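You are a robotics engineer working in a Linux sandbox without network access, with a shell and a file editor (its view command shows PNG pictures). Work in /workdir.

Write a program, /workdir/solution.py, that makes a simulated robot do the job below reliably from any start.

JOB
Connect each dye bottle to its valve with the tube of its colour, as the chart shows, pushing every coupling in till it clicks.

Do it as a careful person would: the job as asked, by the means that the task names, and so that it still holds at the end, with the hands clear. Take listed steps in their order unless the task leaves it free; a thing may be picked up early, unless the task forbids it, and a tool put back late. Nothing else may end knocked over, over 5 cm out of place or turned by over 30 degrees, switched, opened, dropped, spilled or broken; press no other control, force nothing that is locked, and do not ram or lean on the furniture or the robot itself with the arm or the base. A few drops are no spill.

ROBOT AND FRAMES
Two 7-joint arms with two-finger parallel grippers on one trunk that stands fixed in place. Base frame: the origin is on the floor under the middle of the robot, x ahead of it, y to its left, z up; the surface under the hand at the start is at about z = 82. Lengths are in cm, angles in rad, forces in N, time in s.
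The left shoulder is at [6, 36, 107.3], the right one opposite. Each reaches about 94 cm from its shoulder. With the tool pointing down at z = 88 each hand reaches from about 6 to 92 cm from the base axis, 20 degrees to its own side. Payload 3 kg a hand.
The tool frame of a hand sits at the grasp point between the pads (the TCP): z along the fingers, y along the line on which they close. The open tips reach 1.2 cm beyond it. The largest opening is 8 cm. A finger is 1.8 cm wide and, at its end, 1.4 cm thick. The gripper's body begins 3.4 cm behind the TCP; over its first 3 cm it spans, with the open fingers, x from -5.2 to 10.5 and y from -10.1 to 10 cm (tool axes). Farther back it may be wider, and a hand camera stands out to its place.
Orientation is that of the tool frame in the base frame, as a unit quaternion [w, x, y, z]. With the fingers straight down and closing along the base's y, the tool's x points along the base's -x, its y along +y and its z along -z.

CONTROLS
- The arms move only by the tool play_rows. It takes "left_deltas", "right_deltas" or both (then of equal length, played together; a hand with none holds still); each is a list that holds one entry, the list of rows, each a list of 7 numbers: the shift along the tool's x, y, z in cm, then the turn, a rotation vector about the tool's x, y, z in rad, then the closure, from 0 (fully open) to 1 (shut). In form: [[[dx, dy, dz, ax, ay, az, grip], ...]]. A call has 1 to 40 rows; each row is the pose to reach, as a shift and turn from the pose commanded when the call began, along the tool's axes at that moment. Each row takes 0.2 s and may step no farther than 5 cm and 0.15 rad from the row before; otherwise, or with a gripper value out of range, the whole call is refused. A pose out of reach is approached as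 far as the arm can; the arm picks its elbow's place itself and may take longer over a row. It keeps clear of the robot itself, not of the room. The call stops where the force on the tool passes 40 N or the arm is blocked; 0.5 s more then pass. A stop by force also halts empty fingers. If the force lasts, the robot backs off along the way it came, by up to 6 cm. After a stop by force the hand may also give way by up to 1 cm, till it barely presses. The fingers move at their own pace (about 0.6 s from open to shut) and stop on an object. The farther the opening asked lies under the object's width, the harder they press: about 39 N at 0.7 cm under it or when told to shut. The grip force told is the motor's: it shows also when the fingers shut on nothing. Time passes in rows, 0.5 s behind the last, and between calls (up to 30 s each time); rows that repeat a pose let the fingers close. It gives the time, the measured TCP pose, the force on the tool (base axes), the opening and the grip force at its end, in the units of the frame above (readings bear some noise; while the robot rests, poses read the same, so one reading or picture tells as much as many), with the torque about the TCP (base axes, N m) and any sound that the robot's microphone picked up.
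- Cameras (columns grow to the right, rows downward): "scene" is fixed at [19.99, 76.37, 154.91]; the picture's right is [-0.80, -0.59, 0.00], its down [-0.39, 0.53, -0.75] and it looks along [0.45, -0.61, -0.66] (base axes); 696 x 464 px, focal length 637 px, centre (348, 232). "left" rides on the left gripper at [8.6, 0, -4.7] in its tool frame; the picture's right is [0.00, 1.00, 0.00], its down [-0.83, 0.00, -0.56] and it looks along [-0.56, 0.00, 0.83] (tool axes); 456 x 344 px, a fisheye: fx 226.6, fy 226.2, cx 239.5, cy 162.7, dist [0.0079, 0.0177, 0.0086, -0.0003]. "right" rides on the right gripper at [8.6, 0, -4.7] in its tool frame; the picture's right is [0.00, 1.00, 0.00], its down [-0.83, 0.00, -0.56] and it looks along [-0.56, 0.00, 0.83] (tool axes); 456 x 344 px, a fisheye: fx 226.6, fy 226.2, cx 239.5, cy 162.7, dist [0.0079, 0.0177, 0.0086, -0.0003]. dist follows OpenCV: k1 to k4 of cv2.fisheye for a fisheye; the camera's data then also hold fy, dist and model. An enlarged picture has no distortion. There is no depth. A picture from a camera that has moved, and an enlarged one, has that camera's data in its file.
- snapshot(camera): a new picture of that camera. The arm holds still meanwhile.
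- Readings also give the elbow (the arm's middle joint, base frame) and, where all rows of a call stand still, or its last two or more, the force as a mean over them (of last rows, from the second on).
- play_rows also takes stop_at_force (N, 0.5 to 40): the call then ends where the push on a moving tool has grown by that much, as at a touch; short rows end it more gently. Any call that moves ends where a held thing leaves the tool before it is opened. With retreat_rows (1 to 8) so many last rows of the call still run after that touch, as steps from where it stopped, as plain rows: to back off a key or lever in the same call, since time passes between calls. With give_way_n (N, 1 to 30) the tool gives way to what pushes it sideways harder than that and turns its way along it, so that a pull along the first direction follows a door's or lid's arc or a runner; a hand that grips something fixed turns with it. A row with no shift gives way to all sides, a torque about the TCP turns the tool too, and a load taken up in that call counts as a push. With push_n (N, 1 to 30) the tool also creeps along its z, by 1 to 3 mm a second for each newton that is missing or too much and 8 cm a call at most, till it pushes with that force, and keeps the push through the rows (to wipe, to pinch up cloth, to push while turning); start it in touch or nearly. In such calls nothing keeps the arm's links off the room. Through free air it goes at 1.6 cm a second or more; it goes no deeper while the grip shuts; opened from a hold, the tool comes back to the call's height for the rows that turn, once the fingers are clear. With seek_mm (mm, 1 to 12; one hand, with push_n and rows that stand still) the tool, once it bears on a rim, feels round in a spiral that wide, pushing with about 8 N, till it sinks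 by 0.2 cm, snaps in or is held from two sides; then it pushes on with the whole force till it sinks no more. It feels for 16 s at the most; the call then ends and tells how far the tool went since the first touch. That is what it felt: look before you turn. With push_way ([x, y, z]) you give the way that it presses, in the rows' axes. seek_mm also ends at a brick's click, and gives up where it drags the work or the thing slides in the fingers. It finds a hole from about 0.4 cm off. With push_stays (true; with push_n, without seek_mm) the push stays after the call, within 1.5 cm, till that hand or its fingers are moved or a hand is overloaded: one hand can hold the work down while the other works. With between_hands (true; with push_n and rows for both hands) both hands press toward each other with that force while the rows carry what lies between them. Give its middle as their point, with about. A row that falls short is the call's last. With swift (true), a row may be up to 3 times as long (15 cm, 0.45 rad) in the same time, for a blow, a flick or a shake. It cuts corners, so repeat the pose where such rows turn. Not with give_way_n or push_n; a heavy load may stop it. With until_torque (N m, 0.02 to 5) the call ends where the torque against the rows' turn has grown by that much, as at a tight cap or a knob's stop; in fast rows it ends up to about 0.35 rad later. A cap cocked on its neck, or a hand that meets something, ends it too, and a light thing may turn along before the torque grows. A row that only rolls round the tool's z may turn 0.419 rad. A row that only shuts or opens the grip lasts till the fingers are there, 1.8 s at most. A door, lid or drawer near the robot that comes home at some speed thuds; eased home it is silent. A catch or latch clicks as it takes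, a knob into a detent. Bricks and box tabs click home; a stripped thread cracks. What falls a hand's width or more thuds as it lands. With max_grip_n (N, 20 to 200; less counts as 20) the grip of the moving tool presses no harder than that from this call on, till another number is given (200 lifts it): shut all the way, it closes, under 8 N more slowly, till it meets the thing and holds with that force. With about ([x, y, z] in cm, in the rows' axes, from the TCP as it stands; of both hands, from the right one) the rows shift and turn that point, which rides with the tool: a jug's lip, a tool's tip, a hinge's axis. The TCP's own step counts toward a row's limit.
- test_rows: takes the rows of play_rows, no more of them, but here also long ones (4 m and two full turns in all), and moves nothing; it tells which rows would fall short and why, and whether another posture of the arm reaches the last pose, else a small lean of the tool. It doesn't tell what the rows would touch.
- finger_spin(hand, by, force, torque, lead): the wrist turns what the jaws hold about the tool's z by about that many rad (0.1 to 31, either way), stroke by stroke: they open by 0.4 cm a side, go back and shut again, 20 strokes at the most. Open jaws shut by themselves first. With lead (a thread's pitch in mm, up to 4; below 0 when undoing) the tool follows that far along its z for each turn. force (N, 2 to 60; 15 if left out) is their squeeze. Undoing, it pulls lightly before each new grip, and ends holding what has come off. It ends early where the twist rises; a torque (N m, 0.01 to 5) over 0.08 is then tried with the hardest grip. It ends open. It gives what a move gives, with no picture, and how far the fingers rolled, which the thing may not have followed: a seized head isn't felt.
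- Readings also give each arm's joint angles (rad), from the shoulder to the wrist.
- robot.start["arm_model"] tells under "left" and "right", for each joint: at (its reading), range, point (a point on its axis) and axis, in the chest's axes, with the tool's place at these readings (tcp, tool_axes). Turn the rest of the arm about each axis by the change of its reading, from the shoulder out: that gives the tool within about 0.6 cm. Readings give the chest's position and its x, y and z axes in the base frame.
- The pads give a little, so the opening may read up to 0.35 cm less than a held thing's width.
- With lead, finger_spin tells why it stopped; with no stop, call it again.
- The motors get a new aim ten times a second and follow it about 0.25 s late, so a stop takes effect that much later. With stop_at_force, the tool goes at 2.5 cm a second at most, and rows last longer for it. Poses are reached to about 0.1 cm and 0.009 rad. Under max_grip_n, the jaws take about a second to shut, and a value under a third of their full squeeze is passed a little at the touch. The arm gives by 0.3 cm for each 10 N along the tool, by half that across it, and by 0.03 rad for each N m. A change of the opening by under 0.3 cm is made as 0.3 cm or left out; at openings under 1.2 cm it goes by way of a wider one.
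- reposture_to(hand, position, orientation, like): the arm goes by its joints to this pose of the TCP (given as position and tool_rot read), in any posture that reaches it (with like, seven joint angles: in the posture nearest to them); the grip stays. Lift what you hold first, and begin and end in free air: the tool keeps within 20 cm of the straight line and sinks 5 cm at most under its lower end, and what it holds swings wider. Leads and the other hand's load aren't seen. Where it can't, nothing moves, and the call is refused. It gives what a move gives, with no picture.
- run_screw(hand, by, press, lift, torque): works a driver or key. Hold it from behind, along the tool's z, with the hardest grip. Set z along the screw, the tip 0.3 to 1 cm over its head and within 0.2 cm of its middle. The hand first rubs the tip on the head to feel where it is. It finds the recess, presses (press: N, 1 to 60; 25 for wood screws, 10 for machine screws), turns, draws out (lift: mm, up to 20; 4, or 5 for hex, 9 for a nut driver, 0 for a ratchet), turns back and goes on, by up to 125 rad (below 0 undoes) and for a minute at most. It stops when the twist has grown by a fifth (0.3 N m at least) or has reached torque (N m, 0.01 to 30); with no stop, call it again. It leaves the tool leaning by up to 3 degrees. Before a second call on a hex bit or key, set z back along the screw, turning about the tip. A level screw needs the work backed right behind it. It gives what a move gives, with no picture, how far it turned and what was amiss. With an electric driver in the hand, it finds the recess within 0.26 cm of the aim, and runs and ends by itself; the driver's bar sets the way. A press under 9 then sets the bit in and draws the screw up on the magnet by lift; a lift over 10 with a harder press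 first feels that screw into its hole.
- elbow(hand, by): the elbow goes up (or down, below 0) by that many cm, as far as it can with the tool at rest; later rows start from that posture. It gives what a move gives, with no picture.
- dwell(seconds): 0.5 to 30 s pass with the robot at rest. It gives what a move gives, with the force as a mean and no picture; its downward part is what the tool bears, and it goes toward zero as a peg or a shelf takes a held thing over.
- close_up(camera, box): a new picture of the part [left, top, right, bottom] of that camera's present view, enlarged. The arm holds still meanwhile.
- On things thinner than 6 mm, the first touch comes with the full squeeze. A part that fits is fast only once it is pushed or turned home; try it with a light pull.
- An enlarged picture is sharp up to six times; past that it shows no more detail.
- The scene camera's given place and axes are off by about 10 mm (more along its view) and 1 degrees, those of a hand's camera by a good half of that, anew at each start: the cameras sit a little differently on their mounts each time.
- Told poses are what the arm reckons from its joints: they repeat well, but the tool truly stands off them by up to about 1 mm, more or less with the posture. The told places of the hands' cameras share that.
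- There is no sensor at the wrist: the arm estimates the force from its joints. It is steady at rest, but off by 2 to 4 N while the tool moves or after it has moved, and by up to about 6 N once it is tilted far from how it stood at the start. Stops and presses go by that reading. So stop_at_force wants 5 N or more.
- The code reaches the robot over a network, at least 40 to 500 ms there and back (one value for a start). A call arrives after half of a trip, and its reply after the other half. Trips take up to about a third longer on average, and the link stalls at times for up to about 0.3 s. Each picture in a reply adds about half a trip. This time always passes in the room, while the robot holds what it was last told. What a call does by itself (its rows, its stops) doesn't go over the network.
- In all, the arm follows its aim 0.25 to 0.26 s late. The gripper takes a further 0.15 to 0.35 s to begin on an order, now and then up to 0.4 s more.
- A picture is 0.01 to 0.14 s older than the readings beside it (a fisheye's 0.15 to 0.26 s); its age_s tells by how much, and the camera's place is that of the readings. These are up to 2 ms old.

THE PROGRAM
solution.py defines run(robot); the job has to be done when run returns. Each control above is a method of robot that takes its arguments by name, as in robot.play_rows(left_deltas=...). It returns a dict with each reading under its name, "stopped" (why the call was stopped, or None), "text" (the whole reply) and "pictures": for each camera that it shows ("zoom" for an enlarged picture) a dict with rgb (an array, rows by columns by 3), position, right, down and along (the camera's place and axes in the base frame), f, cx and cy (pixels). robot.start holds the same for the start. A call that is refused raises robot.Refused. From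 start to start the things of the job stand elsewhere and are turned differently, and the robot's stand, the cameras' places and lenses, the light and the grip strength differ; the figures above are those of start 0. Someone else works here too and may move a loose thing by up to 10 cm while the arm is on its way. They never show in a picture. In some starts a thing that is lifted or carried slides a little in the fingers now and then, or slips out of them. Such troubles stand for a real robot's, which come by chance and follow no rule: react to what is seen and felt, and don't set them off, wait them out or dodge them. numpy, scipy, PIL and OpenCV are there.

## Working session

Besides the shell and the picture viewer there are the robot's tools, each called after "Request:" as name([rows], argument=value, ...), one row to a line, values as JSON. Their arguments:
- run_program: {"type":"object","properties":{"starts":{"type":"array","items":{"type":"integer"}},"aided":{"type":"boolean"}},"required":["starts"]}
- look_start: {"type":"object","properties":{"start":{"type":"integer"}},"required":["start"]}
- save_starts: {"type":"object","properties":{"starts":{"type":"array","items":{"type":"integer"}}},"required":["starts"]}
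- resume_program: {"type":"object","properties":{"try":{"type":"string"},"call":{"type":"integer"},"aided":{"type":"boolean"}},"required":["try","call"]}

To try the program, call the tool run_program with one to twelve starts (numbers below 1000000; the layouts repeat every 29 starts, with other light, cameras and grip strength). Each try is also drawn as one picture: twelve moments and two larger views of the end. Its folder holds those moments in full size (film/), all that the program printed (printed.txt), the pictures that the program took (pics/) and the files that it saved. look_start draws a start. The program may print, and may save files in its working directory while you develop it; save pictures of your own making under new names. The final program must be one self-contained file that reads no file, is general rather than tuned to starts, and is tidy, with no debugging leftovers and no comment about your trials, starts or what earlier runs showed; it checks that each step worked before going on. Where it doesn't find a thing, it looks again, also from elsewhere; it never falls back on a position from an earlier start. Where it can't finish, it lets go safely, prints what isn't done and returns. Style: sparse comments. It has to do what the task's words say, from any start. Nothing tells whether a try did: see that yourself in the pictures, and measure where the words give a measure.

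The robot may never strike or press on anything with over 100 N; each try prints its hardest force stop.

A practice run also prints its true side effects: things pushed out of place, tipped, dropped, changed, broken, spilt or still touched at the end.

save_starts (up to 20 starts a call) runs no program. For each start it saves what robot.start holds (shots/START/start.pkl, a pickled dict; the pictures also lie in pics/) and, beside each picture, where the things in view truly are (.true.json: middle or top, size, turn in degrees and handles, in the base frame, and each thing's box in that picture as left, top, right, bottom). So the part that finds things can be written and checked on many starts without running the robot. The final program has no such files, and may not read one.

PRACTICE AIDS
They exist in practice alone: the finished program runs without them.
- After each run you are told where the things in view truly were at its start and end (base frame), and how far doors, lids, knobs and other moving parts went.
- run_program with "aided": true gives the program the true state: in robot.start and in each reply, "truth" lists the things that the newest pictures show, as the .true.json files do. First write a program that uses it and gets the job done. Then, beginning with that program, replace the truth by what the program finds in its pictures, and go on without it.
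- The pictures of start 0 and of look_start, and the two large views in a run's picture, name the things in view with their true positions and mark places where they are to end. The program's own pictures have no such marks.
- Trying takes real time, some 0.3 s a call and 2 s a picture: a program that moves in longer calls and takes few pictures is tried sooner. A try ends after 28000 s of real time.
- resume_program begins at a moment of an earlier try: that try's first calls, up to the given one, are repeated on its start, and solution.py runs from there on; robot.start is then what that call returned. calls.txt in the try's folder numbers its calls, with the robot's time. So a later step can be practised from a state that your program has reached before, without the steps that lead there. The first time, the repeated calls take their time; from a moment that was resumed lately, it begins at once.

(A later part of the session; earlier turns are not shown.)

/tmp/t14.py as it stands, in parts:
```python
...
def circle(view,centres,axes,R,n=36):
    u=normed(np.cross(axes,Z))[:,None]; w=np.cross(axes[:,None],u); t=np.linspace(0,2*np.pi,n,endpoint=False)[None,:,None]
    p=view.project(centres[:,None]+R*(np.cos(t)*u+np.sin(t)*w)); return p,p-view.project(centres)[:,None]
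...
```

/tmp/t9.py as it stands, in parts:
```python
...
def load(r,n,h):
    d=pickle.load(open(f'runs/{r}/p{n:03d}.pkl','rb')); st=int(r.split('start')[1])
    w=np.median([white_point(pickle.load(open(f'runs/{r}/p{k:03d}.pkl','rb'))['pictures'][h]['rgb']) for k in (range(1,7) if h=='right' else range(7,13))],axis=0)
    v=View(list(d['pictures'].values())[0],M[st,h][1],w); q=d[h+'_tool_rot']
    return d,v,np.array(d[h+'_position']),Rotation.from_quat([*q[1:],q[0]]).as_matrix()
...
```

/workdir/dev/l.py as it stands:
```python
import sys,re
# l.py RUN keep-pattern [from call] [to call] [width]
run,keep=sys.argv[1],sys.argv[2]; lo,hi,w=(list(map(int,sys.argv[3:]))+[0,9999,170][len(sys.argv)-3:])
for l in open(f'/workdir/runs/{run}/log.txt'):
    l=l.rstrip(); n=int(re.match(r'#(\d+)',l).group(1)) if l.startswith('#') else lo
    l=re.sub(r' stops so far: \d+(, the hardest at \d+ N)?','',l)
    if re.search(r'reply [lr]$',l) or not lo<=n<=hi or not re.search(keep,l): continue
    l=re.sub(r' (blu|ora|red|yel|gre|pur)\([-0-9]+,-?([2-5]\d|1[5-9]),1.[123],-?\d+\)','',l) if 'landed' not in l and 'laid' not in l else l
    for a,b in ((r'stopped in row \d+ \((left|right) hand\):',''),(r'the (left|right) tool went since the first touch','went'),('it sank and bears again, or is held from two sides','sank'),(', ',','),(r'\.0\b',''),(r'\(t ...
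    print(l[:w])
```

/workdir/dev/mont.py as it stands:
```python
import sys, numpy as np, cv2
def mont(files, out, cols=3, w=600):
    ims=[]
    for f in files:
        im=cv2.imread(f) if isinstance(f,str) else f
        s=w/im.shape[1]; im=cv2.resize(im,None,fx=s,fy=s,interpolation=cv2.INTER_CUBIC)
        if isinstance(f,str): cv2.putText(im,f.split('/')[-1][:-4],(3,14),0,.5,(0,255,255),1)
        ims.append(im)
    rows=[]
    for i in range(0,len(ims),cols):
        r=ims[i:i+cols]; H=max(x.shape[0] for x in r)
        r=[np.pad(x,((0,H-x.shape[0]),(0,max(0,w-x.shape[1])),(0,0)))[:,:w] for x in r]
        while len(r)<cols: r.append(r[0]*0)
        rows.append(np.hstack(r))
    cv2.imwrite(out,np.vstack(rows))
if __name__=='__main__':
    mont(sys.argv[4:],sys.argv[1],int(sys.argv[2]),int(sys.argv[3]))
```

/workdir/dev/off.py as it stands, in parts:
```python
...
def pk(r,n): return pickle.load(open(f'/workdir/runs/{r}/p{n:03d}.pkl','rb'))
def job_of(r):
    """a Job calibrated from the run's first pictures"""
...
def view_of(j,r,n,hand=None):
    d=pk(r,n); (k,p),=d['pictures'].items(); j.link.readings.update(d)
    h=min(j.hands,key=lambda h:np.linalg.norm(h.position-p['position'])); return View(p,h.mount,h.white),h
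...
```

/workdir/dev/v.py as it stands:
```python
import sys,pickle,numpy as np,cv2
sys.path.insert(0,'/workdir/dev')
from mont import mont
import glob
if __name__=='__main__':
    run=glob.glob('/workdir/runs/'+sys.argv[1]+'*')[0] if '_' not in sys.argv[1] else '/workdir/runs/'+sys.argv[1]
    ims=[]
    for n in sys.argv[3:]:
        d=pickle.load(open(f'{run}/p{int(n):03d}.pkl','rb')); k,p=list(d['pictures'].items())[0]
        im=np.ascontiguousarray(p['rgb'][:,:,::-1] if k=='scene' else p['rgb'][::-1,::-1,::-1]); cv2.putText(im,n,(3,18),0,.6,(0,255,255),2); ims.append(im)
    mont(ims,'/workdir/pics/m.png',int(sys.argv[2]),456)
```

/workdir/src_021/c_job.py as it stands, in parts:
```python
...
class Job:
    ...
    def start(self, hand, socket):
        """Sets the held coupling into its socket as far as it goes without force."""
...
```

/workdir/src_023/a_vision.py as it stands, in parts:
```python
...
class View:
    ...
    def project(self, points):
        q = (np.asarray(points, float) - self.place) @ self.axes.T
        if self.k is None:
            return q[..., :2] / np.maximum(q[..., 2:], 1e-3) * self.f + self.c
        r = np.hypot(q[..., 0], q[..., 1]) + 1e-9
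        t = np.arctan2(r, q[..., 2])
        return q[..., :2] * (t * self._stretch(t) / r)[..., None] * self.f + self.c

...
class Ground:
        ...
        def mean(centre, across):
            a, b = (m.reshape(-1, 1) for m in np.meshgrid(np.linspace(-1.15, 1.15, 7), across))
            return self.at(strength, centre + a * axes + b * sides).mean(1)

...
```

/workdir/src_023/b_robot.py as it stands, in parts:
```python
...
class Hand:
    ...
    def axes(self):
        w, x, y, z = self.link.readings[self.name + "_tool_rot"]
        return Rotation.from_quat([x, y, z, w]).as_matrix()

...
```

```bash
cd /workdir && cat > dev/exp.py <<'EOF'
import re,sys,glob,ast,numpy as np
def L(s): return [ast.literal_eval(x) for x in re.findall(r'\[[-0-9., ]+\]',s)]
for r in sorted(glob.glob(f'/workdir/runs/{sys.argv[1]}*')):
    print(r.split('/')[-1]); row=''
    for l in open(r+'/log.txt'):
        tr=re.search(r'TRUE \(\[(.*?)\], (\S+), (\S+)\)',l)
        if ' wig ' in l: w=tr
        m=re.match(r'#(\d+) p\d+ t(\d+) EXP (\d+) (\d) (\S+) (\S+) (\S+) (.*)',l)
        if m:
            n,t,s,v,dy,dz,d0,rest=m.groups(); a=L(rest)
            x0=float(w.group(1).split(',')[0]); x1=float(tr.group(1).split(',')[0])
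            print(f"{s} v{v} {dy:>5} {dz:>5} {float(d0):5.2f} p{w.group(3):>3} y{w.group(2):>3} x{x0} >{a[0][0]:5.2f} dx{x1-x0:4.1f} p{tr.group(3):>3} y{tr.group(2):>3} F{a[2][0]:4.0f} {'S' if 'snap' in rest else ' '}".replace('0.','.').replace('.0 ',' '))
EOF
python dev/exp.py 025 | pr -2 -t -w 170
```

```text
025_start29									     7 v1  .04	.13  .47 p  2 y x55.7 > .84 dx .4 p  2 y F -15
0 v2  .04     0	 .56 p -4 y x57.5 > .66 dx .1 p -4 y F -20			     7 v2  .04	.13  .79 p  2 y x56 > .94 dx .2 p  2 y F -18
0 v0  .04     0	 .51 p -4 y x57.5 > .82 dx .2 p -5 y F	 0			     7 v0  .04	.13  .76 p  2 y x56 > 1.66 dx .8 p  0 y F -20 S
0 v1  .04     0	 .67 p -5 y x57.6 > 1.48 dx .8 p -6 y F -11			     7 v0  .16	   0  .93 p  2 y x56.1 > 1.76 dx .8 p  0 y F -24 S
0 v1  .04  .13	1.29 p -4 y x58.2 > 2.21 dx .9 p -4 y F -13			     7 v1  .16	   0  .82 p  0 y x56 > 1.27 dx .4 p  0 y F -13
0 v2  .04  .13	2.09 p -4 y x58.9 > 4.14 dx 2 p -5 y-1 F -11			     7 v2  .16	   0  1.10 p  0 y x56.3 > 1.37 dx .2 p	0 y F -19
0 v0  .04  .13	3.53 p -3 y-1 x6.3 > 4.67 dx 1.1 p -3 y-1 F -14			     7 v2 -.08	   0  1.11 p  0 y1 x56.3 > 1.38 dx .2 p	 0 y1 F -19
0 v0  .16     0	 3.75 p -2 y-1 x6.5 > 4.76 dx 1 p -5 y-2 F  -0			     7 v0 -.08	   0  1.21 p  0 y1 x56.4 > 2.05 dx .8 p -1 y F -23 S
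0 v1  .16     0	 3.68 p -3 y-1 x6.4 > 5.06 dx 1.3 p -6 y-2 F -14		     7 v1 -.08	   0  1.08 p  1 y x56.2 > 1.44 dx .4 p	1 y1 F -15
0 v2  .16     0	 4.16 p -4 y-1 x6.8 > 6.88 dx 2.7 p -9 y-1 F -10		     7 v1  .04 -.13  1.11 p  0 y1 x56.2 > 1.48 dx .4 p	0 y F -16
0 v2 -.08     0	 6.08 p -8 y-1 x62.7 > 8.21 dx 2.1 p-13 y-2 F -12		     7 v2  .04 -.13  1.30 p -1 y1 x56.4 > 1.49 dx .2 p -1 y1 F -19
0 v0 -.08     0	 6.83 p-14 y-3 x63.4 > 8.10 dx 1.3 p-14 y-3 F	1		     7 v0  .04 -.13  1.31 p -1 y1 x56.4 > 1.71 dx .4 p -2 y1 F	-6
0 v1 -.08     0	 6.96 p-14 y-3 x63.5 > 9.76 dx 2.8 p-16 y-3 F  -3		     025_start47
0 v1  .04 -.13	6.79 p-16 y-3 x63.3 >1.20 dx 3.4 p-15 y-3 F  -8			     0 v2  .04	   0  .59 p  1 y1 x67.6 > 1.12 dx .6 p	1 y F -20 S
0 v2  .04 -.13	7.11 p-15 y-3 x63.6 >12.07 dx 5 p-15 y-4 F -12			     0 v0  .04	   0  .62 p  0 y x67.7 > 1.45 dx .8 p  0 y F  -0 S
0 v0  .04 -.13	6.77 p-15 y-3 x63.3 > 8.03 dx 1.3 p-15 y-3 F   1		     0 v1  .04	   0  .92 p  0 y x68 > 1.04 dx .1 p  0 y F -17
025_start34									     0 v1  .04	.13  .94 p  0 y1 x68 > 1.06 dx .1 p  0 y F -12
0 v2  .04     0	 .78 p -1 y x47.6 > 1.41 dx .6 p -1 y F -20 S			     0 v2  .04	.13  .98 p  0 y x68 > 1.49 dx .5 p  0 y F -17 S
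0 v0  .04     0	 .86 p	0 y x47.6 > 1.63 dx .7 p -1 y F -24 S			     0 v0  .04	.13  .99 p  0 y x68 > 1.91 dx .9 p -1 y F -21 S
0 v1  .04     0	 1.11 p -1 y x47.8 > 1.22 dx .1 p -1 y F -16			     0 v0  .16	   0  1.36 p  0 y1 x68.3 > 2.19 dx .9 p	 0 y F -23 S
0 v1  .04  .13	1.11 p -1 y x47.8 > 1.18 dx .1 p -1 y F -15			     0 v1  .16	   0  1.67 p  0 y x68.6 > 1.75 dx .1 p	0 y F -16
0 v2  .04  .13	1.12 p	0 y x47.8 > 1.67 dx .5 p  0 y F -19 S			     0 v2  .16	   0  1.65 p  0 y x68.6 > 1.81 dx .2 p	0 y F -19
0 v0  .04  .13	1.11 p	0 y x47.8 > 1.87 dx .7 p  0 y F	  1 S			     0 v2 -.08	   0  1.59 p  0 y1 x68.6 > 1.75 dx .1 p	 0 y1 F -18
0 v0  .16     0	 1.36 p -1 y x48 > 2.53 dx 1.1 p -3 y F -15			     0 v0 -.08	   0  1.62 p  0 y1 x68.6 > 2.46 dx .7 p -1 y F -24
0 v1  .16     0	 1.94 p -1 y x48.5 > 2.55 dx .6 p -2 y F -13			     0 v1 -.08	   0  2.05 p -1 y1 x69 > 2.09 dx  p -1 y1 F -12
0 v2  .16     0	 2.21 p -2 y x48.8 > 3.95 dx 1.6 p -4 y F -11			     0 v1  .04 -.13  2.06 p -1 y1 x69 > 2.11 dx	 p -1 y1 F -16
0 v2 -.08     0	 3.18 p -3 y x49.7 > 4.92 dx 1.6 p -5 y-1 F -17			     0 v2  .04 -.13  2.06 p -1 y1 x69 > 2.14 dx	 p -1 y1 F -20
0 v0 -.08     0	 4.07 p -2 y x5.5 > 5.04 dx .9 p -3 y-1 F   1			     0 v0  .04 -.13  2.10 p -1 y x69 > 2.72 dx .5 p -2 y F   2
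0 v1 -.08     0	 4.20 p -1 y x5.6 > 4.85 dx .6 p -2 y-1 F -13			     7 v2  .04	   0  .60 p  0 y-7 x78 > 1.23 dx .6 p  0 y-7 F -18 S
0 v1  .04 -.13	3.91 p -1 y x5.3 > 4.86 dx .9 p -2 y F -14			     7 v0  .04	   0  .71 p  0 y-7 x78.1 > 1.67 dx .9 p -1 y-7 F -19 S
0 v2  .04 -.13	4.64 p -2 y x51 > 6.34 dx 1.6 p -6 y-2 F -13			     7 v1  .04	   0  1.19 p  0 y-7 x78.5 > 1.27 dx .1 p  0 y-7 F -16
0 v0  .04 -.13	4.59 p	0 y x5.8 > 5.85 dx 1.3 p -2 y F -12			     7 v1  .04	.13  1.13 p  0 y-7 x78.4 > 1.26 dx .2 p	 0 y-7 F -14
7 v2  .04     0	 .44 p -1 y-13 x61 > 1.15 dx .5 p -1 y-13 F -15 S		     7 v2  .04	.13  1.17 p  0 y-7 x78.5 > 1.86 dx .7 p	 0 y-8 F -19 S
7 v0  .04     0	 .39 p	0 y-13 x6.9 > 1.15 dx .7 p  0 y-13 F -21 S		     7 v0  .04	.13  1.31 p  0 y-7 x78.6 > 2.28 dx 1 p	0 y-8 F -20 S
7 v1  .04     0	 .58 p -2 y-12 x61 > .70 dx .1 p -3 y-12 F -15			     7 v0  .16	   0  1.62 p  0 y-8 x78.9 > 2.51 dx .9 p  0 y-8 F -24 S
7 v1  .04  .13	.67 p -2 y-12 x61 > .82 dx .1 p -2 y-12 F -13			     7 v1  .16	   0  1.81 p  0 y-8 x79.1 > 1.93 dx .1 p  0 y-8 F -16
7 v2  .04  .13	.70 p -2 y-13 x61 > 1.32 dx .6 p -1 y-13 F -17 S		     7 v2  .16	   0  1.78 p  0 y-7 x79.1 > 1.96 dx .1 p  0 y-7 F -18
7 v0  .04  .13	.81 p -1 y-13 x61 > 1.72 dx .8 p  0 y-13 F -23 S		     7 v2 -.08	   0  1.76 p  0 y-7 x79 > 1.98 dx .2 p	0 y-7 F -19
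7 v0  .16     0	 1.16 p -1 y-13 x61.2 > 1.87 dx .6 p -1 y-13 F -23 S		     7 v0 -.08	   0  1.85 p  0 y-7 x79.1 > 2.67 dx .8 p -1 y-8 F -24
7 v1  .16     0	 1.33 p -2 y-13 x61.2 > 1.50 dx .2 p -2 y-13 F -13		     7 v1 -.08	   0  2.40 p  0 y-8 x79.6 > 2.43 dx .1 p  0 y-8 F -14
7 v2  .16     0	 1.41 p -2 y-13 x61.2 > 2.03 dx .5 p -2 y-13 F -18 S		     7 v1  .04 -.13  2.40 p -1 y-8 x79.6 > 2.43 dx  p  0 y-8 F -14
7 v2 -.08     0	 1.47 p -3 y-13 x61.2 > 1.64 dx .1 p -3 y-13 F -13		     7 v2  .04 -.13  1.80 p  0 y-8 x79.1 > 2.47 dx .6 p	 0 y-8 F -21
7 v0 -.08     0	 1.47 p -4 y-13 x61.2 > 2.11 dx .4 p -5 y-14 F	 1		     7 v0  .04 -.13  2.24 p  0 y-8 x79.5 > 2.68 dx .4 p -1 y-8 F  -4
7 v1 -.08     0	 1.89 p -6 y-13 x61.4 > 1.96 dx .1 p -5 y-13 F -14		     025_start50
7 v1  .04 -.13	1.77 p -6 y-14 x61.3 > 1.99 dx .2 p -6 y-14 F -13		     0 v2  .04	   0  .39 p -3 y1 x52.6 > .64 dx .2 p -4 y1 F -20
7 v2  .04 -.13	1.68 p -7 y-14 x61.2 > 2.21 dx .5 p -7 y-14 F -16		     0 v0  .04	   0  .62 p -3 y1 x52.7 > 1.62 dx .8 p -3 y1 F -24
7 v0  .04 -.13	1.86 p -7 y-13 x61.3 > 2.39 dx .5 p -8 y-14 F  -1		     0 v1  .04	   0  1.38 p -3 y1 x53.3 > 1.42 dx  p -3 y1 F -17
025_start42									     0 v1  .04	.13  1.40 p -2 y x53.3 > 1.48 dx .1 p -2 y F -13
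0 v2  .04     0	 .61 p	0 y-1 x47.6 > .77 dx .2 p -2 y-1 F -20			     0 v2  .04	.13  1.49 p -2 y x53.4 > 1.67 dx .1 p -2 y F -19
0 v0  .04     0 -1.21 p	 0 y x45.9 >-1.21 dx  p	 0 y F -10			     0 v0  .04	.13  1.47 p -2 y1 x53.3 > 2.37 dx .7 p -2 y1 F -22
0 v1  .04     0 -.59 p -3 y x46.5 >-.59 dx  p -3 y F -10			     0 v0  .16	   0  2.14 p -3 y x53.8 > 2.96 dx .7 p -4 y F -24
0 v1  .04  .13 -.60 p -2 y-1 x46.6 >-.60 dx  p -2 y-1 F -12			     0 v1  .16	   0  2.62 p -3 y x54.1 > 2.82 dx .2 p -4 y F -14
0 v2  .04  .13 -.58 p -2 y x46.6 >-.58 dx  p -2 y F -10				     0 v2  .16	   0  2.49 p -5 y x54 > 2.74 dx .2 p -5 y F -17
0 v0  .04  .13 -.58 p -2 y-1 x46.6 >-.58 dx  p -2 y-1 F -10			     0 v2 -.08	   0  2.41 p -5 y1 x53.9 > 2.63 dx .2 p -5 y F -16
0 v0  .16     0 -.56 p -3 y x46.6 >-.56 dx  p -3 y F  -9			     0 v0 -.08	   0  2.27 p -5 y x53.8 > 2.87 dx .5 p -6 y-1 F	  0
0 v1  .16     0 -.56 p -3 y x46.6 >-.56 dx  p -3 y F -10			     0 v1 -.08	   0  2.25 p -5 y x53.7 > 2.47 dx .2 p -5 y F -16
0 v2  .16     0 -.56 p -4 y x46.6 >-.56 dx  p -4 y F -10			     0 v1  .04 -.13  2.10 p -6 y x53.6 > 2.28 dx .2 p -6 y F -15
0 v2 -.08     0 -.55 p -4 y x46.6 >-.55 dx  p -4 y F -10			     0 v2  .04 -.13  2.14 p -7 y x53.6 > 2.32 dx .2 p -7 y F -18
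0 v0 -.08     0 -.53 p -3 y x46.6 >-.53 dx  p -3 y F -10			     0 v0  .04 -.13  1.97 p -7 y x53.5 > 2.71 dx .6 p -7 y-1 F	-2
0 v1 -.08     0 -.54 p -3 y x46.6 >-.54 dx  p -3 y F -10			     7 v2  .04	   0  .49 p  0 y-3 x62.2 > 1.07 dx .5 p	 0 y-4 F -20 S
0 v1  .04 -.13 -.55 p -3 y x46.6 >-.55 dx  p -3 y F -11				     7 v0  .04	   0  .59 p -1 y-4 x62.2 > 1.49 dx .9 p -1 y-4 F -20 S
0 v2  .04 -.13 -.55 p -4 y x46.6 >-.55 dx  p -4 y F -10				     7 v1  .04	   0  .98 p -1 y-4 x62.6 > 1.06 dx .1 p -1 y-4 F -15
0 v0  .04 -.13 -.53 p -4 y x46.6 >-.53 dx  p -4 y F  -8				     7 v1  .04	.13  .98 p -1 y-3 x62.6 > 1.05 dx  p -1 y-3 F -16
7 v2  .04     0	 .48 p	1 y1 x55.7 > 1.08 dx .6 p  1 y1 F -17 S			     7 v2  .04	.13  1.00 p  0 y-4 x62.6 > 1.65 dx .6 p	 0 y-4 F -17 S
7 v0  .04     0	 .53 p	1 y1 x55.8 > 1.36 dx .8 p  0 y1 F -24 S			     7 v0  .04	.13  1.16 p  0 y-4 x62.7 > 2.04 dx .9 p -1 y-4 F -21 S
7 v1  .04     0	 .75 p	1 y x56 > .89 dx .1 p  1 y1 F -15			     7 v0  .16	   0  1.34 p -1 y-4 x62.9 > 2.28 dx .9 p -1 y-5 F   1 S
7 v1  .16     0	 1.52 p -1 y-4 x63 > 1.61 dx .1 p -1 y-4 F -16			     7 v1 -.08	   0  1.53 p -2 y-3 x63.1 > 2.40 dx .8 p -3 y-3 F -11
7 v2  .16     0	 1.49 p -1 y-4 x63 > 1.62 dx .2 p  0 y-4 F -19			     7 v1  .04 -.13  2.03 p -1 y-3 x63.5 > 2.23 dx .2 p -1 y-3 F -13
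7 v2 -.08     0	 1.48 p -1 y-3 x63 > 1.59 dx .1 p -1 y-3 F -16			     7 v2  .04 -.13  2.23 p -3 y-3 x63.7 > 3.90 dx 1.6 p -5 y-4 F -13
7 v0 -.08     0	 1.44 p -1 y-3 x62.9 > 1.68 dx .3 p -1 y-3 F   2		     7 v0  .04 -.13  2.18 p  3 y-4 x63.6 > 3.31 dx 1.1 p  2 y-4 F -14
```

```bash
cd /workdir && for s in 29 50 42 47; do python dev/l.py 025_start$s "gauge|aim|hold| wig |EXP| out " 0 9999 200 | head -8; done; grep -h gauge runs/02[34]_start29/log.txt | head -3;  grep -h gauge runs/024_start29/log.txt | head -1
```

```text
#55 p19 t92 gauge yellow [52.63,10.51,93.22] [.97,.01,-.23] .78 [.4,.1,-.41] [1,0,.02] 1.3 TRUE ([53,10.4,92.8],1,14)
#61 p19 t108 hold [.03,-.07,.05] [2.5,-1.5,23.8] [2.339,-1.464,-1.773,2.091,-2.058,.724,-.173]
#64 p19 t116 wig 0 .56 yellow [56.76,12.53,85.25] TRUE ([57.5,12.5,84.5],0,-4)
#65 p19 t121 EXP 0 2 .04 0 .56 [.66,.08,-.05] [.01,-.01,.01] [-19.7,4.6,4.4] [] yellow [56.86,12.52,85.22] TRUE ([57.6,12.5,84.4],0,-4)
#67 p19 t125 out [] yellow [55.79,12.4,85.35] TRUE ([56.6,12.3,84.6],-1,-5)
#70 p19 t134 wig 0 .51 yellow [56.71,12.55,85.23] TRUE ([57.5,12.5,84.4],0,-4)
#71 p19 t137 EXP 0 0 .04 0 .51 [.82,.08,-.11] [0,-.02,0] [.5,1.1,-.2] [] yellow [57.02,12.52,85.16] TRUE ([57.7,12.5,84.4],0,-5)
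#73 p19 t142 out [] yellow [55.46,12.45,85.33] TRUE ([56.2,12.4,84.6],-1,-5)
#57 p19 t83 gauge yellow [47.78,5.38,92.93] [.96,-.01,-.27] .73 [.4,.1,-.56] [1,-.01,-.02] 1.32 TRUE ([48.2,5.3,92.6],-1,16)
#63 p19 t98 hold [.01,-.07,.06] [4.6,2.2,23.5] [2.136,-1.426,-1.777,2.307,-2.096,.71,-.152]
#66 p19 t107 wig 0 .39 yellow [51.69,7.41,85.17] TRUE ([52.6,7.4,84.5],1,-3)
#67 p19 t111 EXP 0 2 .04 0 .39 [.64,.04,-.11] [0,0,0] [-20.5,2.9,4.6] [] yellow [51.94,7.44,85.12] TRUE ([52.8,7.5,84.5],1,-4)
#69 p19 t115 out [] yellow [50.96,7.42,85.39] TRUE ([51.8,7.4,84.7],1,0)
#72 p19 t123 wig 0 .62 yellow [51.92,7.44,85.18] TRUE ([52.7,7.5,84.5],1,-3)
#73 p19 t128 EXP 0 0 .04 0 .62 [1.62,.09,-.03] [0,-.01,.01] [-23.6,6.1,7] [] yellow [52.92,7.49,85.2] TRUE ([53.5,7.5,84.5],1,-3)
#75 p19 t134 out [] yellow [51.02,7.31,85.3] TRUE ([51.7,7.3,84.6],1,-2)
#56 p19 t90 gauge yellow [42.77,15.73,92.86] [.98,0,-.2] .82 [.52,.14,-.69] [1,0,.05] 1.3 TRUE ([43.2,15.6,92.7],-1,12)
#62 p19 t105 hold [-.12,-.03,.08] [4.4,-2.6,22.9] [2.578,-.89,-1.972,2.211,-2.119,.435,.445]
#65 p19 t115 wig 0 .61 yellow [46.74,17.6,85.37] TRUE ([47.6,17.5,84.6],-1,0)
#66 p19 t119 EXP 0 2 .04 0 .61 [.77,.03,-.16] [-.01,-.01,.01] [-19.5,-1.8,4.3] [] yellow [46.9,17.61,85.28] TRUE ([47.8,17.5,84.5],-1,-2)
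#68 p19 t124 out [] yellow [46.1,17.54,85.73] TRUE ([47.1,17.4,84.7],0,4)
#71 p19 t132 wig 0 -1.21 yellow [44.92,17.64,85.3] TRUE ([45.9,17.5,84.3],0,0)
#71 p19 t132 EXP 0 0 .04 0 -1.21 [-1.21,.06,-.14] [0,-.01,0] [-9.7,-3.2,1] [] yellow [44.92,17.64,85.3] TRUE ([45.9,17.5,84.3],0,0)
#73 p19 t135 out [] yellow [45.29,17.53,85.52] TRUE ([46.3,17.4,84.6],0,-1)
#57 p19 t86 gauge yellow [62.61,-4.74,92.81] [.96,.01,-.28] .79 [.45,-.03,-.67] [1,0,-.03] 1.31 TRUE ([63.1,-4.7,92.6],-2,17)
#63 p19 t102 hold [0,-.03,.04] [-.1,.3,23.6] [2.157,-1.447,-1.819,1.937,-1.686,.574,-.698]
#66 p19 t110 wig 0 .59 yellow [66.68,-2.45,85.37] TRUE ([67.6,-2.5,84.6],1,1)
#67 p19 t114 EXP 0 2 .04 0 .59 [1.12,-.04,.02] [0,-.01,0] [-19.7,3.5,3.2] ['snap'] yellow [67.21,-2.44,85.39] TRUE ([68.2,-2.5,84.6],0,1)
#69 p19 t120 out ['snap','pop'] yellow [65.73,-2.25,85.33] TRUE ([66.7,-2.3,84.6],1,0)
#72 p19 t128 wig 0 .62 yellow [66.71,-2.41,85.35] TRUE ([67.7,-2.5,84.6],0,0)
#73 p19 t133 EXP 0 0 .04 0 .62 [1.45,0,-.06] [-.01,-.01,.01] [-.3,-.9,-.9] ['snap'] yellow [67.54,-2.39,85.31] TRUE ([68.5,-2.5,84.6],0,0)
#75 p19 t138 out ['snap','pop'] yellow [65.2,-2.3,85.57] TRUE ([66.1,-2.4,84.9],1,-1)
#55 p19 t93 gauge yellow [53.03, 10.47, 93.01] [0.97, 0.01, -0.23] 0.78 [0.73, 0.06, -0.54] [1.0, 0.0, 0.02] 1.3 TRUE ([53.4, 10.4, 92.7], 1.0, 14)
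#92 p23 t180 gauge yellow [52.81, 6.15, 93.02] [0.94, -0.0, -0.34] 0.82 [0.63, 0.09, -0.53] [1.0, -0.01, 0.03] 1.3 TRUE ([53.2, 6.1, 92.6], -2.0, 21)
#119 p25 t245 gauge yellow [52.72, 6.35, 92.95] [0.96, -0.01, -0.28] 0.7 [0.35, 0.08, -0.73] [1.0, 0.0, 0.1] 1.27 TRUE ([53.1, 6.3, 92.6], -2.0, 17)
#55 p19 t94 gauge yellow [52.6, 10.31, 92.96] [0.98, 0.01, -0.21] 0.78 [0.43, 0.0, -0.66] [1.0, -0.0, 0.04] 1.3 TRUE ([53.0, 10.3, 92.6], 2.0, 13)Exception ignored on flushing sys.stdout:
BrokenPipeError: [Errno 32] Broken pipe
```

```bash
cd /workdir && grep -h "reply" runs/025_start{29,34,50,42}/log.txt | sed 's/^#[0-9]* p[0-9]* t[0-9]* *//' | cut -c1-230 | sed 's/[0-9.]\+/N/g' | sort | uniq -c | sort -rn | head -20; grep -h -B1 -A2 "passed\|overload\|40 N" runs/025_start34/log.txt | cut -c1-330 | head -24
```

```text
     20 reply l heard: snap
     20 reply l heard: pop
      4 reply l stopped in row N (right hand): the force on the tool passed its limit at N N (the readings are from after the stop)
      2 reply l heard: snap stopped in row N (left hand): the force on the tool passed its limit at N N (the readings are from after the stop)
      1 reply l stopped in row N (left hand): the force on the tool passed its limit at N N (the readings are from after the stop)
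      1 reply l heard: snap stopped in row N (right hand): the force on the tool passed its limit at N N (the readings are from after the stop)
#93 p19 t202 wig 0 1.11 yellow [47.25, 12.56, 85.45] TRUE ([47.8, 12.5, 84.6], 0.0, 0)
#94 p19 t206    reply l heard: snap stopped in row 20 (right hand): the force on the tool passed its limit at 40 N (the readings are from after the stop)
#94 p19 t206 EXP 0 0 0.04 0.13 1.11 [1.87, 0.05, 0.01] [-0.0, -0.01, 0.0] [1.1, -0.4, 0.1] ['snap'] yellow [48.01, 12.61, 85.41] TRUE ([48.5, 12.5, 84.6], 0.0, 0)
#96 p19 t212    reply l heard: pop
--
#177 p21 t505 hold [0.01, -0.02, 0.07] [1.7, -1.8, 24.7] [2.309, -1.344, -1.747, 2.32, -2.236, 0.909, 0.312]
#180 p21 t520    reply l heard: snap stopped in row 21 (left hand): the force on the tool passed its limit at 40 N (the readings are from after the stop)
#180 p21 t520 push 26 True ['snap'] [0.65, 0.0, -0.02] [-1.2, 1.3, 0.8] yellow [54.39, 13.07, 85.37] TRUE ([54.4, 13.0, 84.6], -13.0, 1)
#187 p21 t536 posture right [1.1, -1.421, -0.958, 2.499, -1.086, 1.62, 0.562] [-0.087, -0.621, -0.209, 2.606, -0.077, 0.953, -0.23] [0.05, -0.01, -0.04]
--
#272 p25 t780 wig 7 1.47 yellow [61.05, 7.2, 91.62] TRUE ([61.2, 7.1, 90.7], -13.0, -4)
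#273 p25 t784    reply l stopped in row 19 (right hand): the force on the tool passed its limit at 40 N (the readings are from after the stop)
#273 p25 t784 EXP 7 0 -0.08 0 1.47 [2.11, -0.0, -0.01] [-0.0, -0.01, 0.01] [1.0, 0.8, 1.2] [] yellow [61.66, 7.01, 91.59] TRUE ([61.6, 6.9, 90.6], -14.0, -5)
#275 p25 t790 out [] yellow [59.08, 7.67, 91.57] TRUE ([59.0, 7.6, 90.6], -14.0, -5)
```

```bash
cd /workdir && python dev/l.py 023_start31 "." 236 300 190 | head -40; python dev/v.py 023_start31 3 40 41 42 43 44 45
```

```text
#237 p35 t473 survey right [2.98,-29.28,17.44]
#238 p36 t473 seen red [71.43,-40.15,82.83] [1,.05,0] [6.04,-31.38,-1.6] 0 True [None,0] TRUE ([71.7,-40.1,83.2],3,0)
#238 p36 t473 seen red [71.2,-36.1,82.85] [1,.05,-.01] [5.72,-27.34,-1.58] 0 False [None,0] TRUE ([71.5,-36.1,83.2],3,0)
#238 p36 t473 ADVANCE red 2 right 0 .9 TRUE ([71.5,-36.1,83.2],3,0) ([71.7,-40.1,83.2],3,0)
#241 p37 t476 near red [71.01,-36.09,83.21] [1,.05,-.02] .98 TRUE ([71.5,-36.1,83.2],3,0)
#244 p37 t482 touch right 0 0 [.05,.23,0] 2.92 True [-.01,.03,.03] [-.089,.553,.084,2.018,-.077,.344,.002]
#245 p37 t483 width 1.29
#250 p37 t495 top [-7.99,-17.04,41.87] [-1.07,.7,0] blu(1,34,1.4,-4) blu(1,38,1.4,-4) ora(1,26,1.4,-4) ora(1,30,1.4,-4) red(-11,-16,10.2,-48) red(-7,-18,44.3,-62)
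#252 p37 t501 landed [-12.04,-10.09,10.14] [-1.07,.25,0] blu(1,34,1.4,-4) blu(1,38,1.4,-4) ora(1,26,1.4,-4) ora(1,30,1.4,-4) red(-12,-11,12.1,-62) red(-13,-14,.9,-56)
#254 p38 t504 track [.11,.03,0] -1.58 [2,3,4,5,6,11] 8 3 False
#256 p39 t506 gauge red [59.76,-8.38,92.53] [.98,-.02,-.2] .72 [.59,.02,-.81] [1,0,.05] 1.29 TRUE ([60.2,-8.4,92.5],-1,12)
#258 p39 t510 aim [-.02,.2,0] red [62.69,-6.43,85.34] socket [66.3,-6.51,84.43] [-.368,.81,.934,1.92,-1.101,.796,1.21] TRUE ([63.7,-6.5,84.6],-1,1)
#259 p39 t513 in True [.52,.02,-.01] [.7,1.3,-5.8] red [63.69,-6.44,85.35] TRUE ([64.7,-6.4,84.6],-1,1)
#265 p39 t531 posture right [-2.342,1.114,2.094,2.388,-.923,1.363,.171] [-.087,-.485,-.44,2.466,-.133,.949,-.429] [.01,.04,-.01]
#267 p40 t536 track [.07,.13,.23] -1.75 [3,4,5,8,10,11] 8 5 False
#269 p41 t538 inside 2 red [64.39,-6.36,84.7] [1,-.02,.02] .98 [.61,-.04,.03] TRUE ([64.7,-6.4,84.6],-1,0)
#272 p41 t544 width 1.39
#273 p41 t546 posture right [-.087,-.485,-.438,2.464,-.133,.949,-.429] [1.049,-1.506,-1.018,2.351,-1.19,1.721,.337] [.02,0,-.04]
#277 p41 t556 hold [-.12,-.01,.2] [-.6,.7,24.6] [1.998,-1.436,-1.868,2.077,-1.557,.415,-.84]
#278 p41 t560 push 26 True [] [.23,-.05,0] [-3.2,-2.8,-.8] red [64.14,-6.31,85.39] TRUE ([64.9,-6.4,84.7],-3,3)
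#279 p41 t566 reply l heard: snap
#279 p41 t566 push 32 False ['snap'] [.94,-.04,-.16] [-23,3.9,-.1] red [64.85,-6.32,85.23] TRUE ([65.5,-6.4,84.6],-2,0)
#287 p41 t582 posture right [.735,-1.042,-1.037,2.407,-.859,1.286,.126] [-.101,-.485,-.431,2.47,-.115,.946,-.442] [.06,-.03,-.06]
#287 p41 t582 PLUGGED 2 red(-12,-14,.6,-64)
#289 p41 t585 survey left [-8.93,-13.09,16.89]
#290 p42 t585 seen red [62.49,-25.27,83.11] [.59,.81,-.01] [-3.31,-16.9,-1.56] 1.97 False [8.3,2.05] TRUE ([61.2,-28.1,82.7],8,0)
#290 p42 t585 seen red [60.83,-28.21,82.96] [1,-.03,-.02] [-4.87,-19.9,-1.7] 0 False [5.06,1.63] TRUE ([61.2,-28.1,82.7],8,0)
#290 p42 t585 seen red [47.59,-33.59,82.98] [-.91,-.42,0] [-17.95,-25.68,-1.68] 2.91 False [.43,.09] TRUE ([61.2,-28.1,82.7],8,0)
#292 p42 t593 survey right [-7.84,-19.88,17.45]
#293 p43 t593 seen red [59.25,-21.8,82.9] [.64,.77,.01] [-6.65,-13.53,-1.77] 0 False [.98,.71] TRUE ([58.4,-22.3,85.4],47,2)
#293 p43 t593 seen red [60.43,-27.69,82.79] [.97,.24,-.02] [-5.3,-19.38,-1.88] 0 False [6.02,6.02] TRUE ([61,-27.6,82.7],11,0)
#293 p43 t593 ADVANCE red 6 right 0 1.61 TRUE ([58.4,-22.3,85.4],47,2) ([61,-27.6,82.7],11,0)
#296 p44 t597 near red [58.05,-22.57,85.31] [.68,.73,.03] .98 TRUE ([58.4,-22.3,85.4],47,2)
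#299 p44 t602 touch right 0 .22 [.82,.41,0] 2.92 False [-.04,.09,-.34] [.101,.291,.213,2.403,.998,.169,-1.492]
#300 p44 t604 width 1.31
```

View /workdir/pics/m.png

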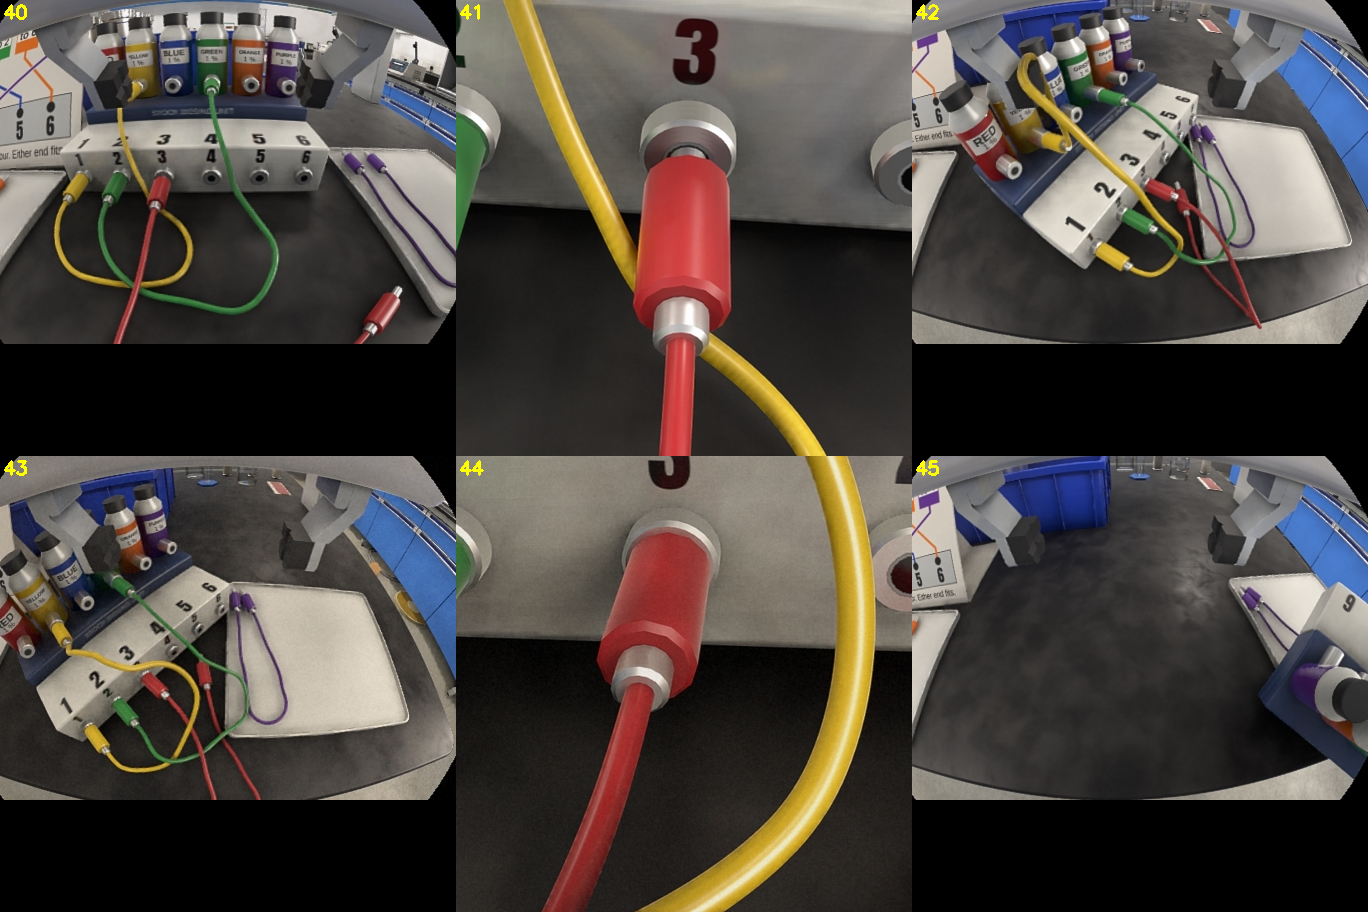

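```bash
cd /workdir && cat > /tmp/t30.py <<'EOF'
exec(open('/workdir/dev/off.py').read())
ims=[]
for r,n in (('023_start31',42),('023_start31',45),('023_start33',20),('023_start50',22)):
    j=job_of(r); v,h=view_of(j,r,n); print(h.name,h.opening)
    for side in (1,-1):
        c=v.project(h.position+h.axes@[0,side*4.5,-0.5]); a=np.round(c).astype(int)-45
        im=cv2.resize((np.clip(v.image,0,1)[max(a[1],0):a[1]+90,a[0]:a[0]+90]*255).astype(np.uint8)[...,::-1],None,fx=5,fy=5,interpolation=cv2.INTER_CUBIC)
        for x,y,z in itertools.product((-0.6,0,0.6),(4.2,4.6),(-1.2,)):
            p=(v.project(h.position+h.axes@[x,side*y,z])-a+.5)*5; cv2.circle(im,tuple(p.astype(int).tolist()),2,(0,0,255),-1)
        for x,y,z in itertools.product((0.9,),(4.2,4.6),(-.8,-.3,.2,.7)):
            p=(v.project(h.position+h.axes@[x,side*y,z])-a+.5)*5; cv2.circle(im,tuple(p.astype(int).tolist()),2,(0,255,0),-1)
        ims.append(np.ascontiguousarray(im[::-1,::-1]))
mont(ims,'/workdir/pics/m.png',4,380)
EOF
python /tmp/t30.py
```

```text
left 8.0
left 8.0
left 1.29
left 1.32
```

View /workdir/pics/m.png

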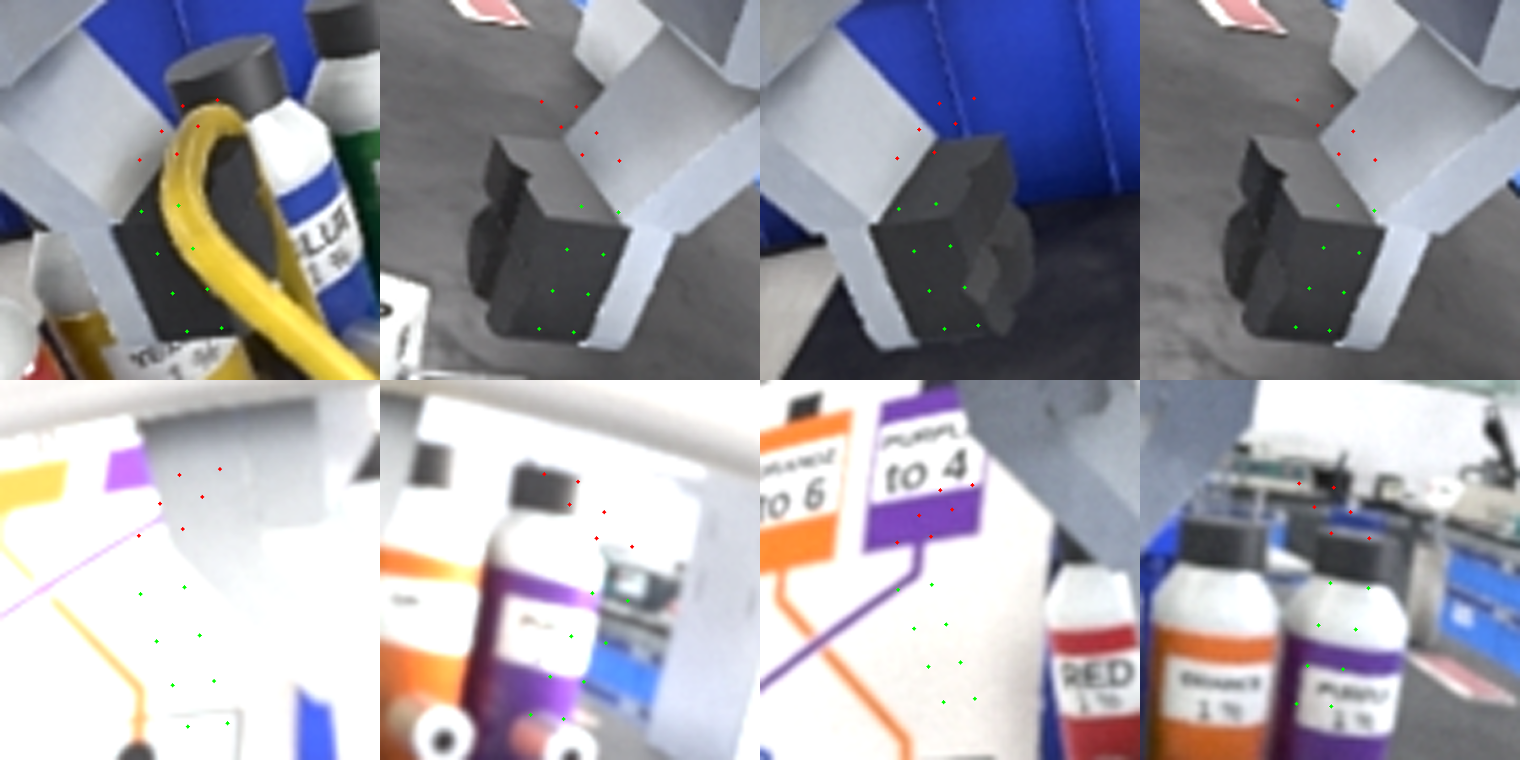

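```bash
cd /workdir && python dev/l.py 023_start49 "." 392 430 210 | head -30; sed -n 412,426p runs/023_start49/calls.txt | cut -c1-200; ls runs/023_start49/film; python dev/v.py 023_start49 3 59 60 61 62 63 64
```

```text
#394 p53 t876 survey left [.47,37.73,17.31]
#395 p54 t876 seen blue [71.92,32.47,82.94] [1,0,0] [3.36,35.77,-1.62] 0 True [.03,None] TRUE ([72.2,32.7,83.2],-1,0)
#395 p54 t876 seen blue [71.99,36.46,82.98] [1,-.02,0] [3.55,39.76,-1.58] 0 False [.01,None] TRUE ([72.3,36.7,83.2],-1,0)
#395 p54 t876 ADVANCE blue 4 left 0 .91 TRUE ([72.3,36.7,83.2],-1,0) ([72.2,32.7,83.2],-1,0)
#398 p55 t880 near blue [71.83,36.57,83.18] [1,-.02,0] .98 TRUE ([72.3,36.7,83.2],-1,0)
#401 p55 t886 touch left 0 0 [-.02,.25,0] 2.92 True [.01,.01,.59] [.014,.555,-.021,2.005,.031,.328,-.049]
#402 p55 t888 width 1.29
#407 p55 t906 top [-8,-25.31,41.81] [-1.02,.9,0] blu(-11,-24,8,-47) blu(-7,-27,43.9,-58)
#409 p55 t912 landed [-11.98,-18.48,10.2] [-1.02,.25,0] blu(-11,-19,11.5,-58) blu(-12,-22,1.2,-43) ora(3,28,1.2,-1) ora(3,32,1.2,-1)
#411 p56 t915 track [-.05,.01,-.05] 2.56 [4,8,10] 4 4 False
#413 p57 t917 gauge blue [63.35,-12.22,92.14] [.97,.04,-.23] .77 [.41,-.12,-1.32] [1,0,.02] 1.26 TRUE ([63.8,-12.1,92.1],2,14)
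#415 p57 t921 aim [.05,.23,0] blue [66.43,-9.71,85.91] socket [69.97,-9.68,84.51] [.703,.817,-.045,1.449,-.185,.703,.857] TRUE ([67.3,-9.7,84.7],3,1)
#416 p57 t925 in True [.29,.01,-.06] [-1.4,-.6,.7] blue [67.27,-9.68,85.87] TRUE ([68.2,-9.6,84.7],3,1)
#417 p57 t927 pressed [.42,-.01,-.07] [-6.9,.2,.6] blue [67.4,-9.69,85.86] TRUE ([68.3,-9.6,84.7],3,2)
#422 p57 t940 reply l heard: thud
#423 p57 t941 posture left [.229,-.714,-.469,2.611,-.291,1.007,-.026] [-.087,-.646,-.19,2.62,-.051,.97,-.223] [.04,-.03,.07]
#425 p58 t947 track [0,0,.05] 2.56 [] 4 0 False
#425 p58 t947 track [5.31,16.39,.05] -30 [] 4 1 True
#427 p59 t949 track [0,0,.05] 2.56 [] 4 1 False
#427 p59 t949 track [-1.19,-22.11,.05] 3 [] 4 0 True
#429 p60 t952 track [0,0,.05] 2.56 [] 4 1 False
#429 p60 t952 track [8.31,14.89,.05] -12 [] 4 1 True
412 916.9 s play_rows
413 917.1 s close_up
414 919.6 s play_rows
415 921.3 s play_rows
416 924.9 s play_rows
417 926.8 s play_rows
418 929.6 s play_rows
419 930.7 s play_rows
420 934.4 s play_rows
421 935.5 s play_rows
422 939.5 s play_rows
423 940.9 s reposture_to
424 946.6 s play_rows
425 946.9 s snapshot
426 949.3 s play_rows
00_0s.png
01_33s.png
02_82s.png
03_121s.png
04_178s.png
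05_254s.png
06_396s.png
07_548s.png
08_678s.png
09_798s.png
10_986s.png
11_1081s.png
```

View /workdir/pics/m.png

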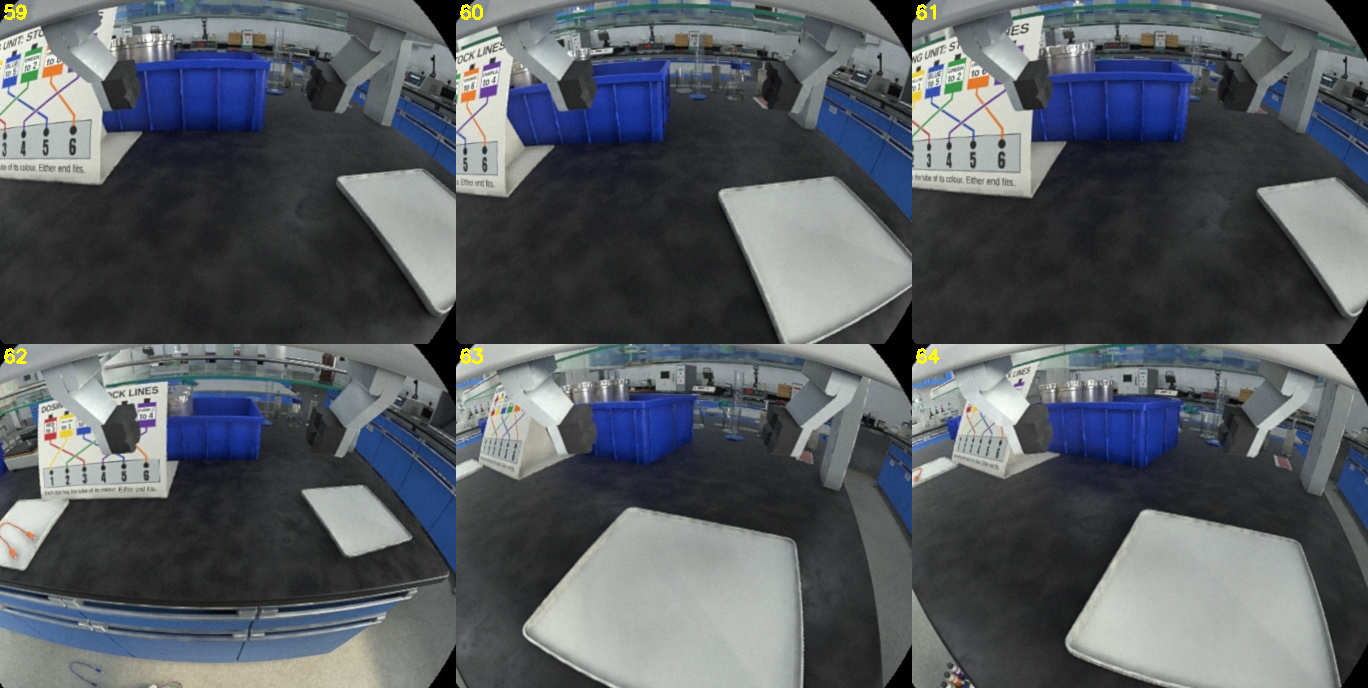

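```bash
cd /workdir && ls shots | tr '\n' ' '; cat > /tmp/t31.py <<'EOF'
exec(open('/workdir/dev/off.py').read())
out=[]
def stat(rgb):
    a=rgb.astype(float); f=a[285:330,150:330]  # gripper body
    return np.median(f.reshape(-1,3),0), (a.min(2)>250).mean()
for d in sorted(glob.glob('/workdir/shots/*'),key=lambda s:int(s.split('/')[-1])):
    s=pickle.load(open(d+'/start.pkl','rb'))
    for h in ('left','right'):
        m,c=stat(s['pictures'][h]['rgb']); out.append((round(m.mean()),d.split('/')[-1]+h[0],round(c,2)))
print(' '.join(f'{b}:{a}/{c}' for a,b,c in sorted(out)))
for r in sorted(glob.glob('/workdir/runs/023*')):
    r=r.split('/')[-1]; o=[]
    for n in (2,9):
        (k,p),=pk(r,n)['pictures'].items(); m,c=stat(p['rgb']); o.append((k[0],round(m.mean()),round(c,2)))
    print(r,o)
EOF
python /tmp/t31.py; python dev/v.py 023_start33 4 16 17 19 20 21 25 26 27
```

```text
0 1 10 11 12 13 14 15 16 17 18 19 2 20 21 22 23 24 25 26 27 28 3 4 5 6 7 8 9 13r:67/0.0 22r:68/0.0 2r:69/0.0 3r:71/0.0 1r:74/0.01 15r:78/0.0 21r:83/0.0 9r:86/0.0 12r:87/0.0 10r:88/0.0 24r:88/0.0 7r:90/0.0 5r:91/0.0 4r:92/0.0 19r:93/0.0 14r:96/0.0 17r:96/0.0 25r:96/0.0 11r:97/0.05 16r:97/0.0 28r:98/0.02 26r:100/0.0 20r:102/0.0 6r:102/0.0 27r:105/0.0 9l:109/0.0 11l:115/0.05 0r:117/0.0 21l:121/0.0 14l:122/0.0 4l:124/0.0 28l:125/0.0 8r:126/0.0 25l:127/0.0 18l:131/0.0 18r:131/0.0 15l:136/0.0 22l:145/0.0 23r:150/0.0 27l:162/0.0 12l:165/0.0 3l:166/0.01 13l:167/0.0 16l:168/0.0 17l:168/0.0 19l:171/0.01 26l:179/0.01 10l:185/0.0 23l:189/0.0 5l:190/0.0 2l:193/0.0 0l:198/0.0 24l:198/0.0 1l:203/0.0 20l:203/0.0 7l:236/0.01 8l:248/0.03 6l:253/0.13
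023_start29 [('r', 78, np.float64(0.0)), ('l', 92, np.float64(0.1))]
023_start31 [('r', 58, np.float64(0.0)), ('l', 67, np.float64(0.0))]
023_start33 [('r', 86, np.float64(0.0)), ('l', 123, np.float64(0.22))]
023_start34 [('r', 74, np.float64(0.0)), ('l', 90, np.float64(0.0))]
023_start42 [('r', 66, np.float64(0.0)), ('l', 79, np.float64(0.0))]
023_start47 [('r', 63, np.float64(0.0)), ('l', 81, np.float64(0.0))]
023_start49 [('r', 69, np.float64(0.0)), ('l', 71, np.float64(0.0))]
023_start50 [('r', 58, np.float64(0.0)), ('l', 76, np.float64(0.0))]
023_start53 [('r', 79, np.float64(0.0)), ('l', 94, np.float64(0.0))]
023_start55 [('r', 90, np.float64(0.0)), ('l', 98, np.float64(0.0))]
```

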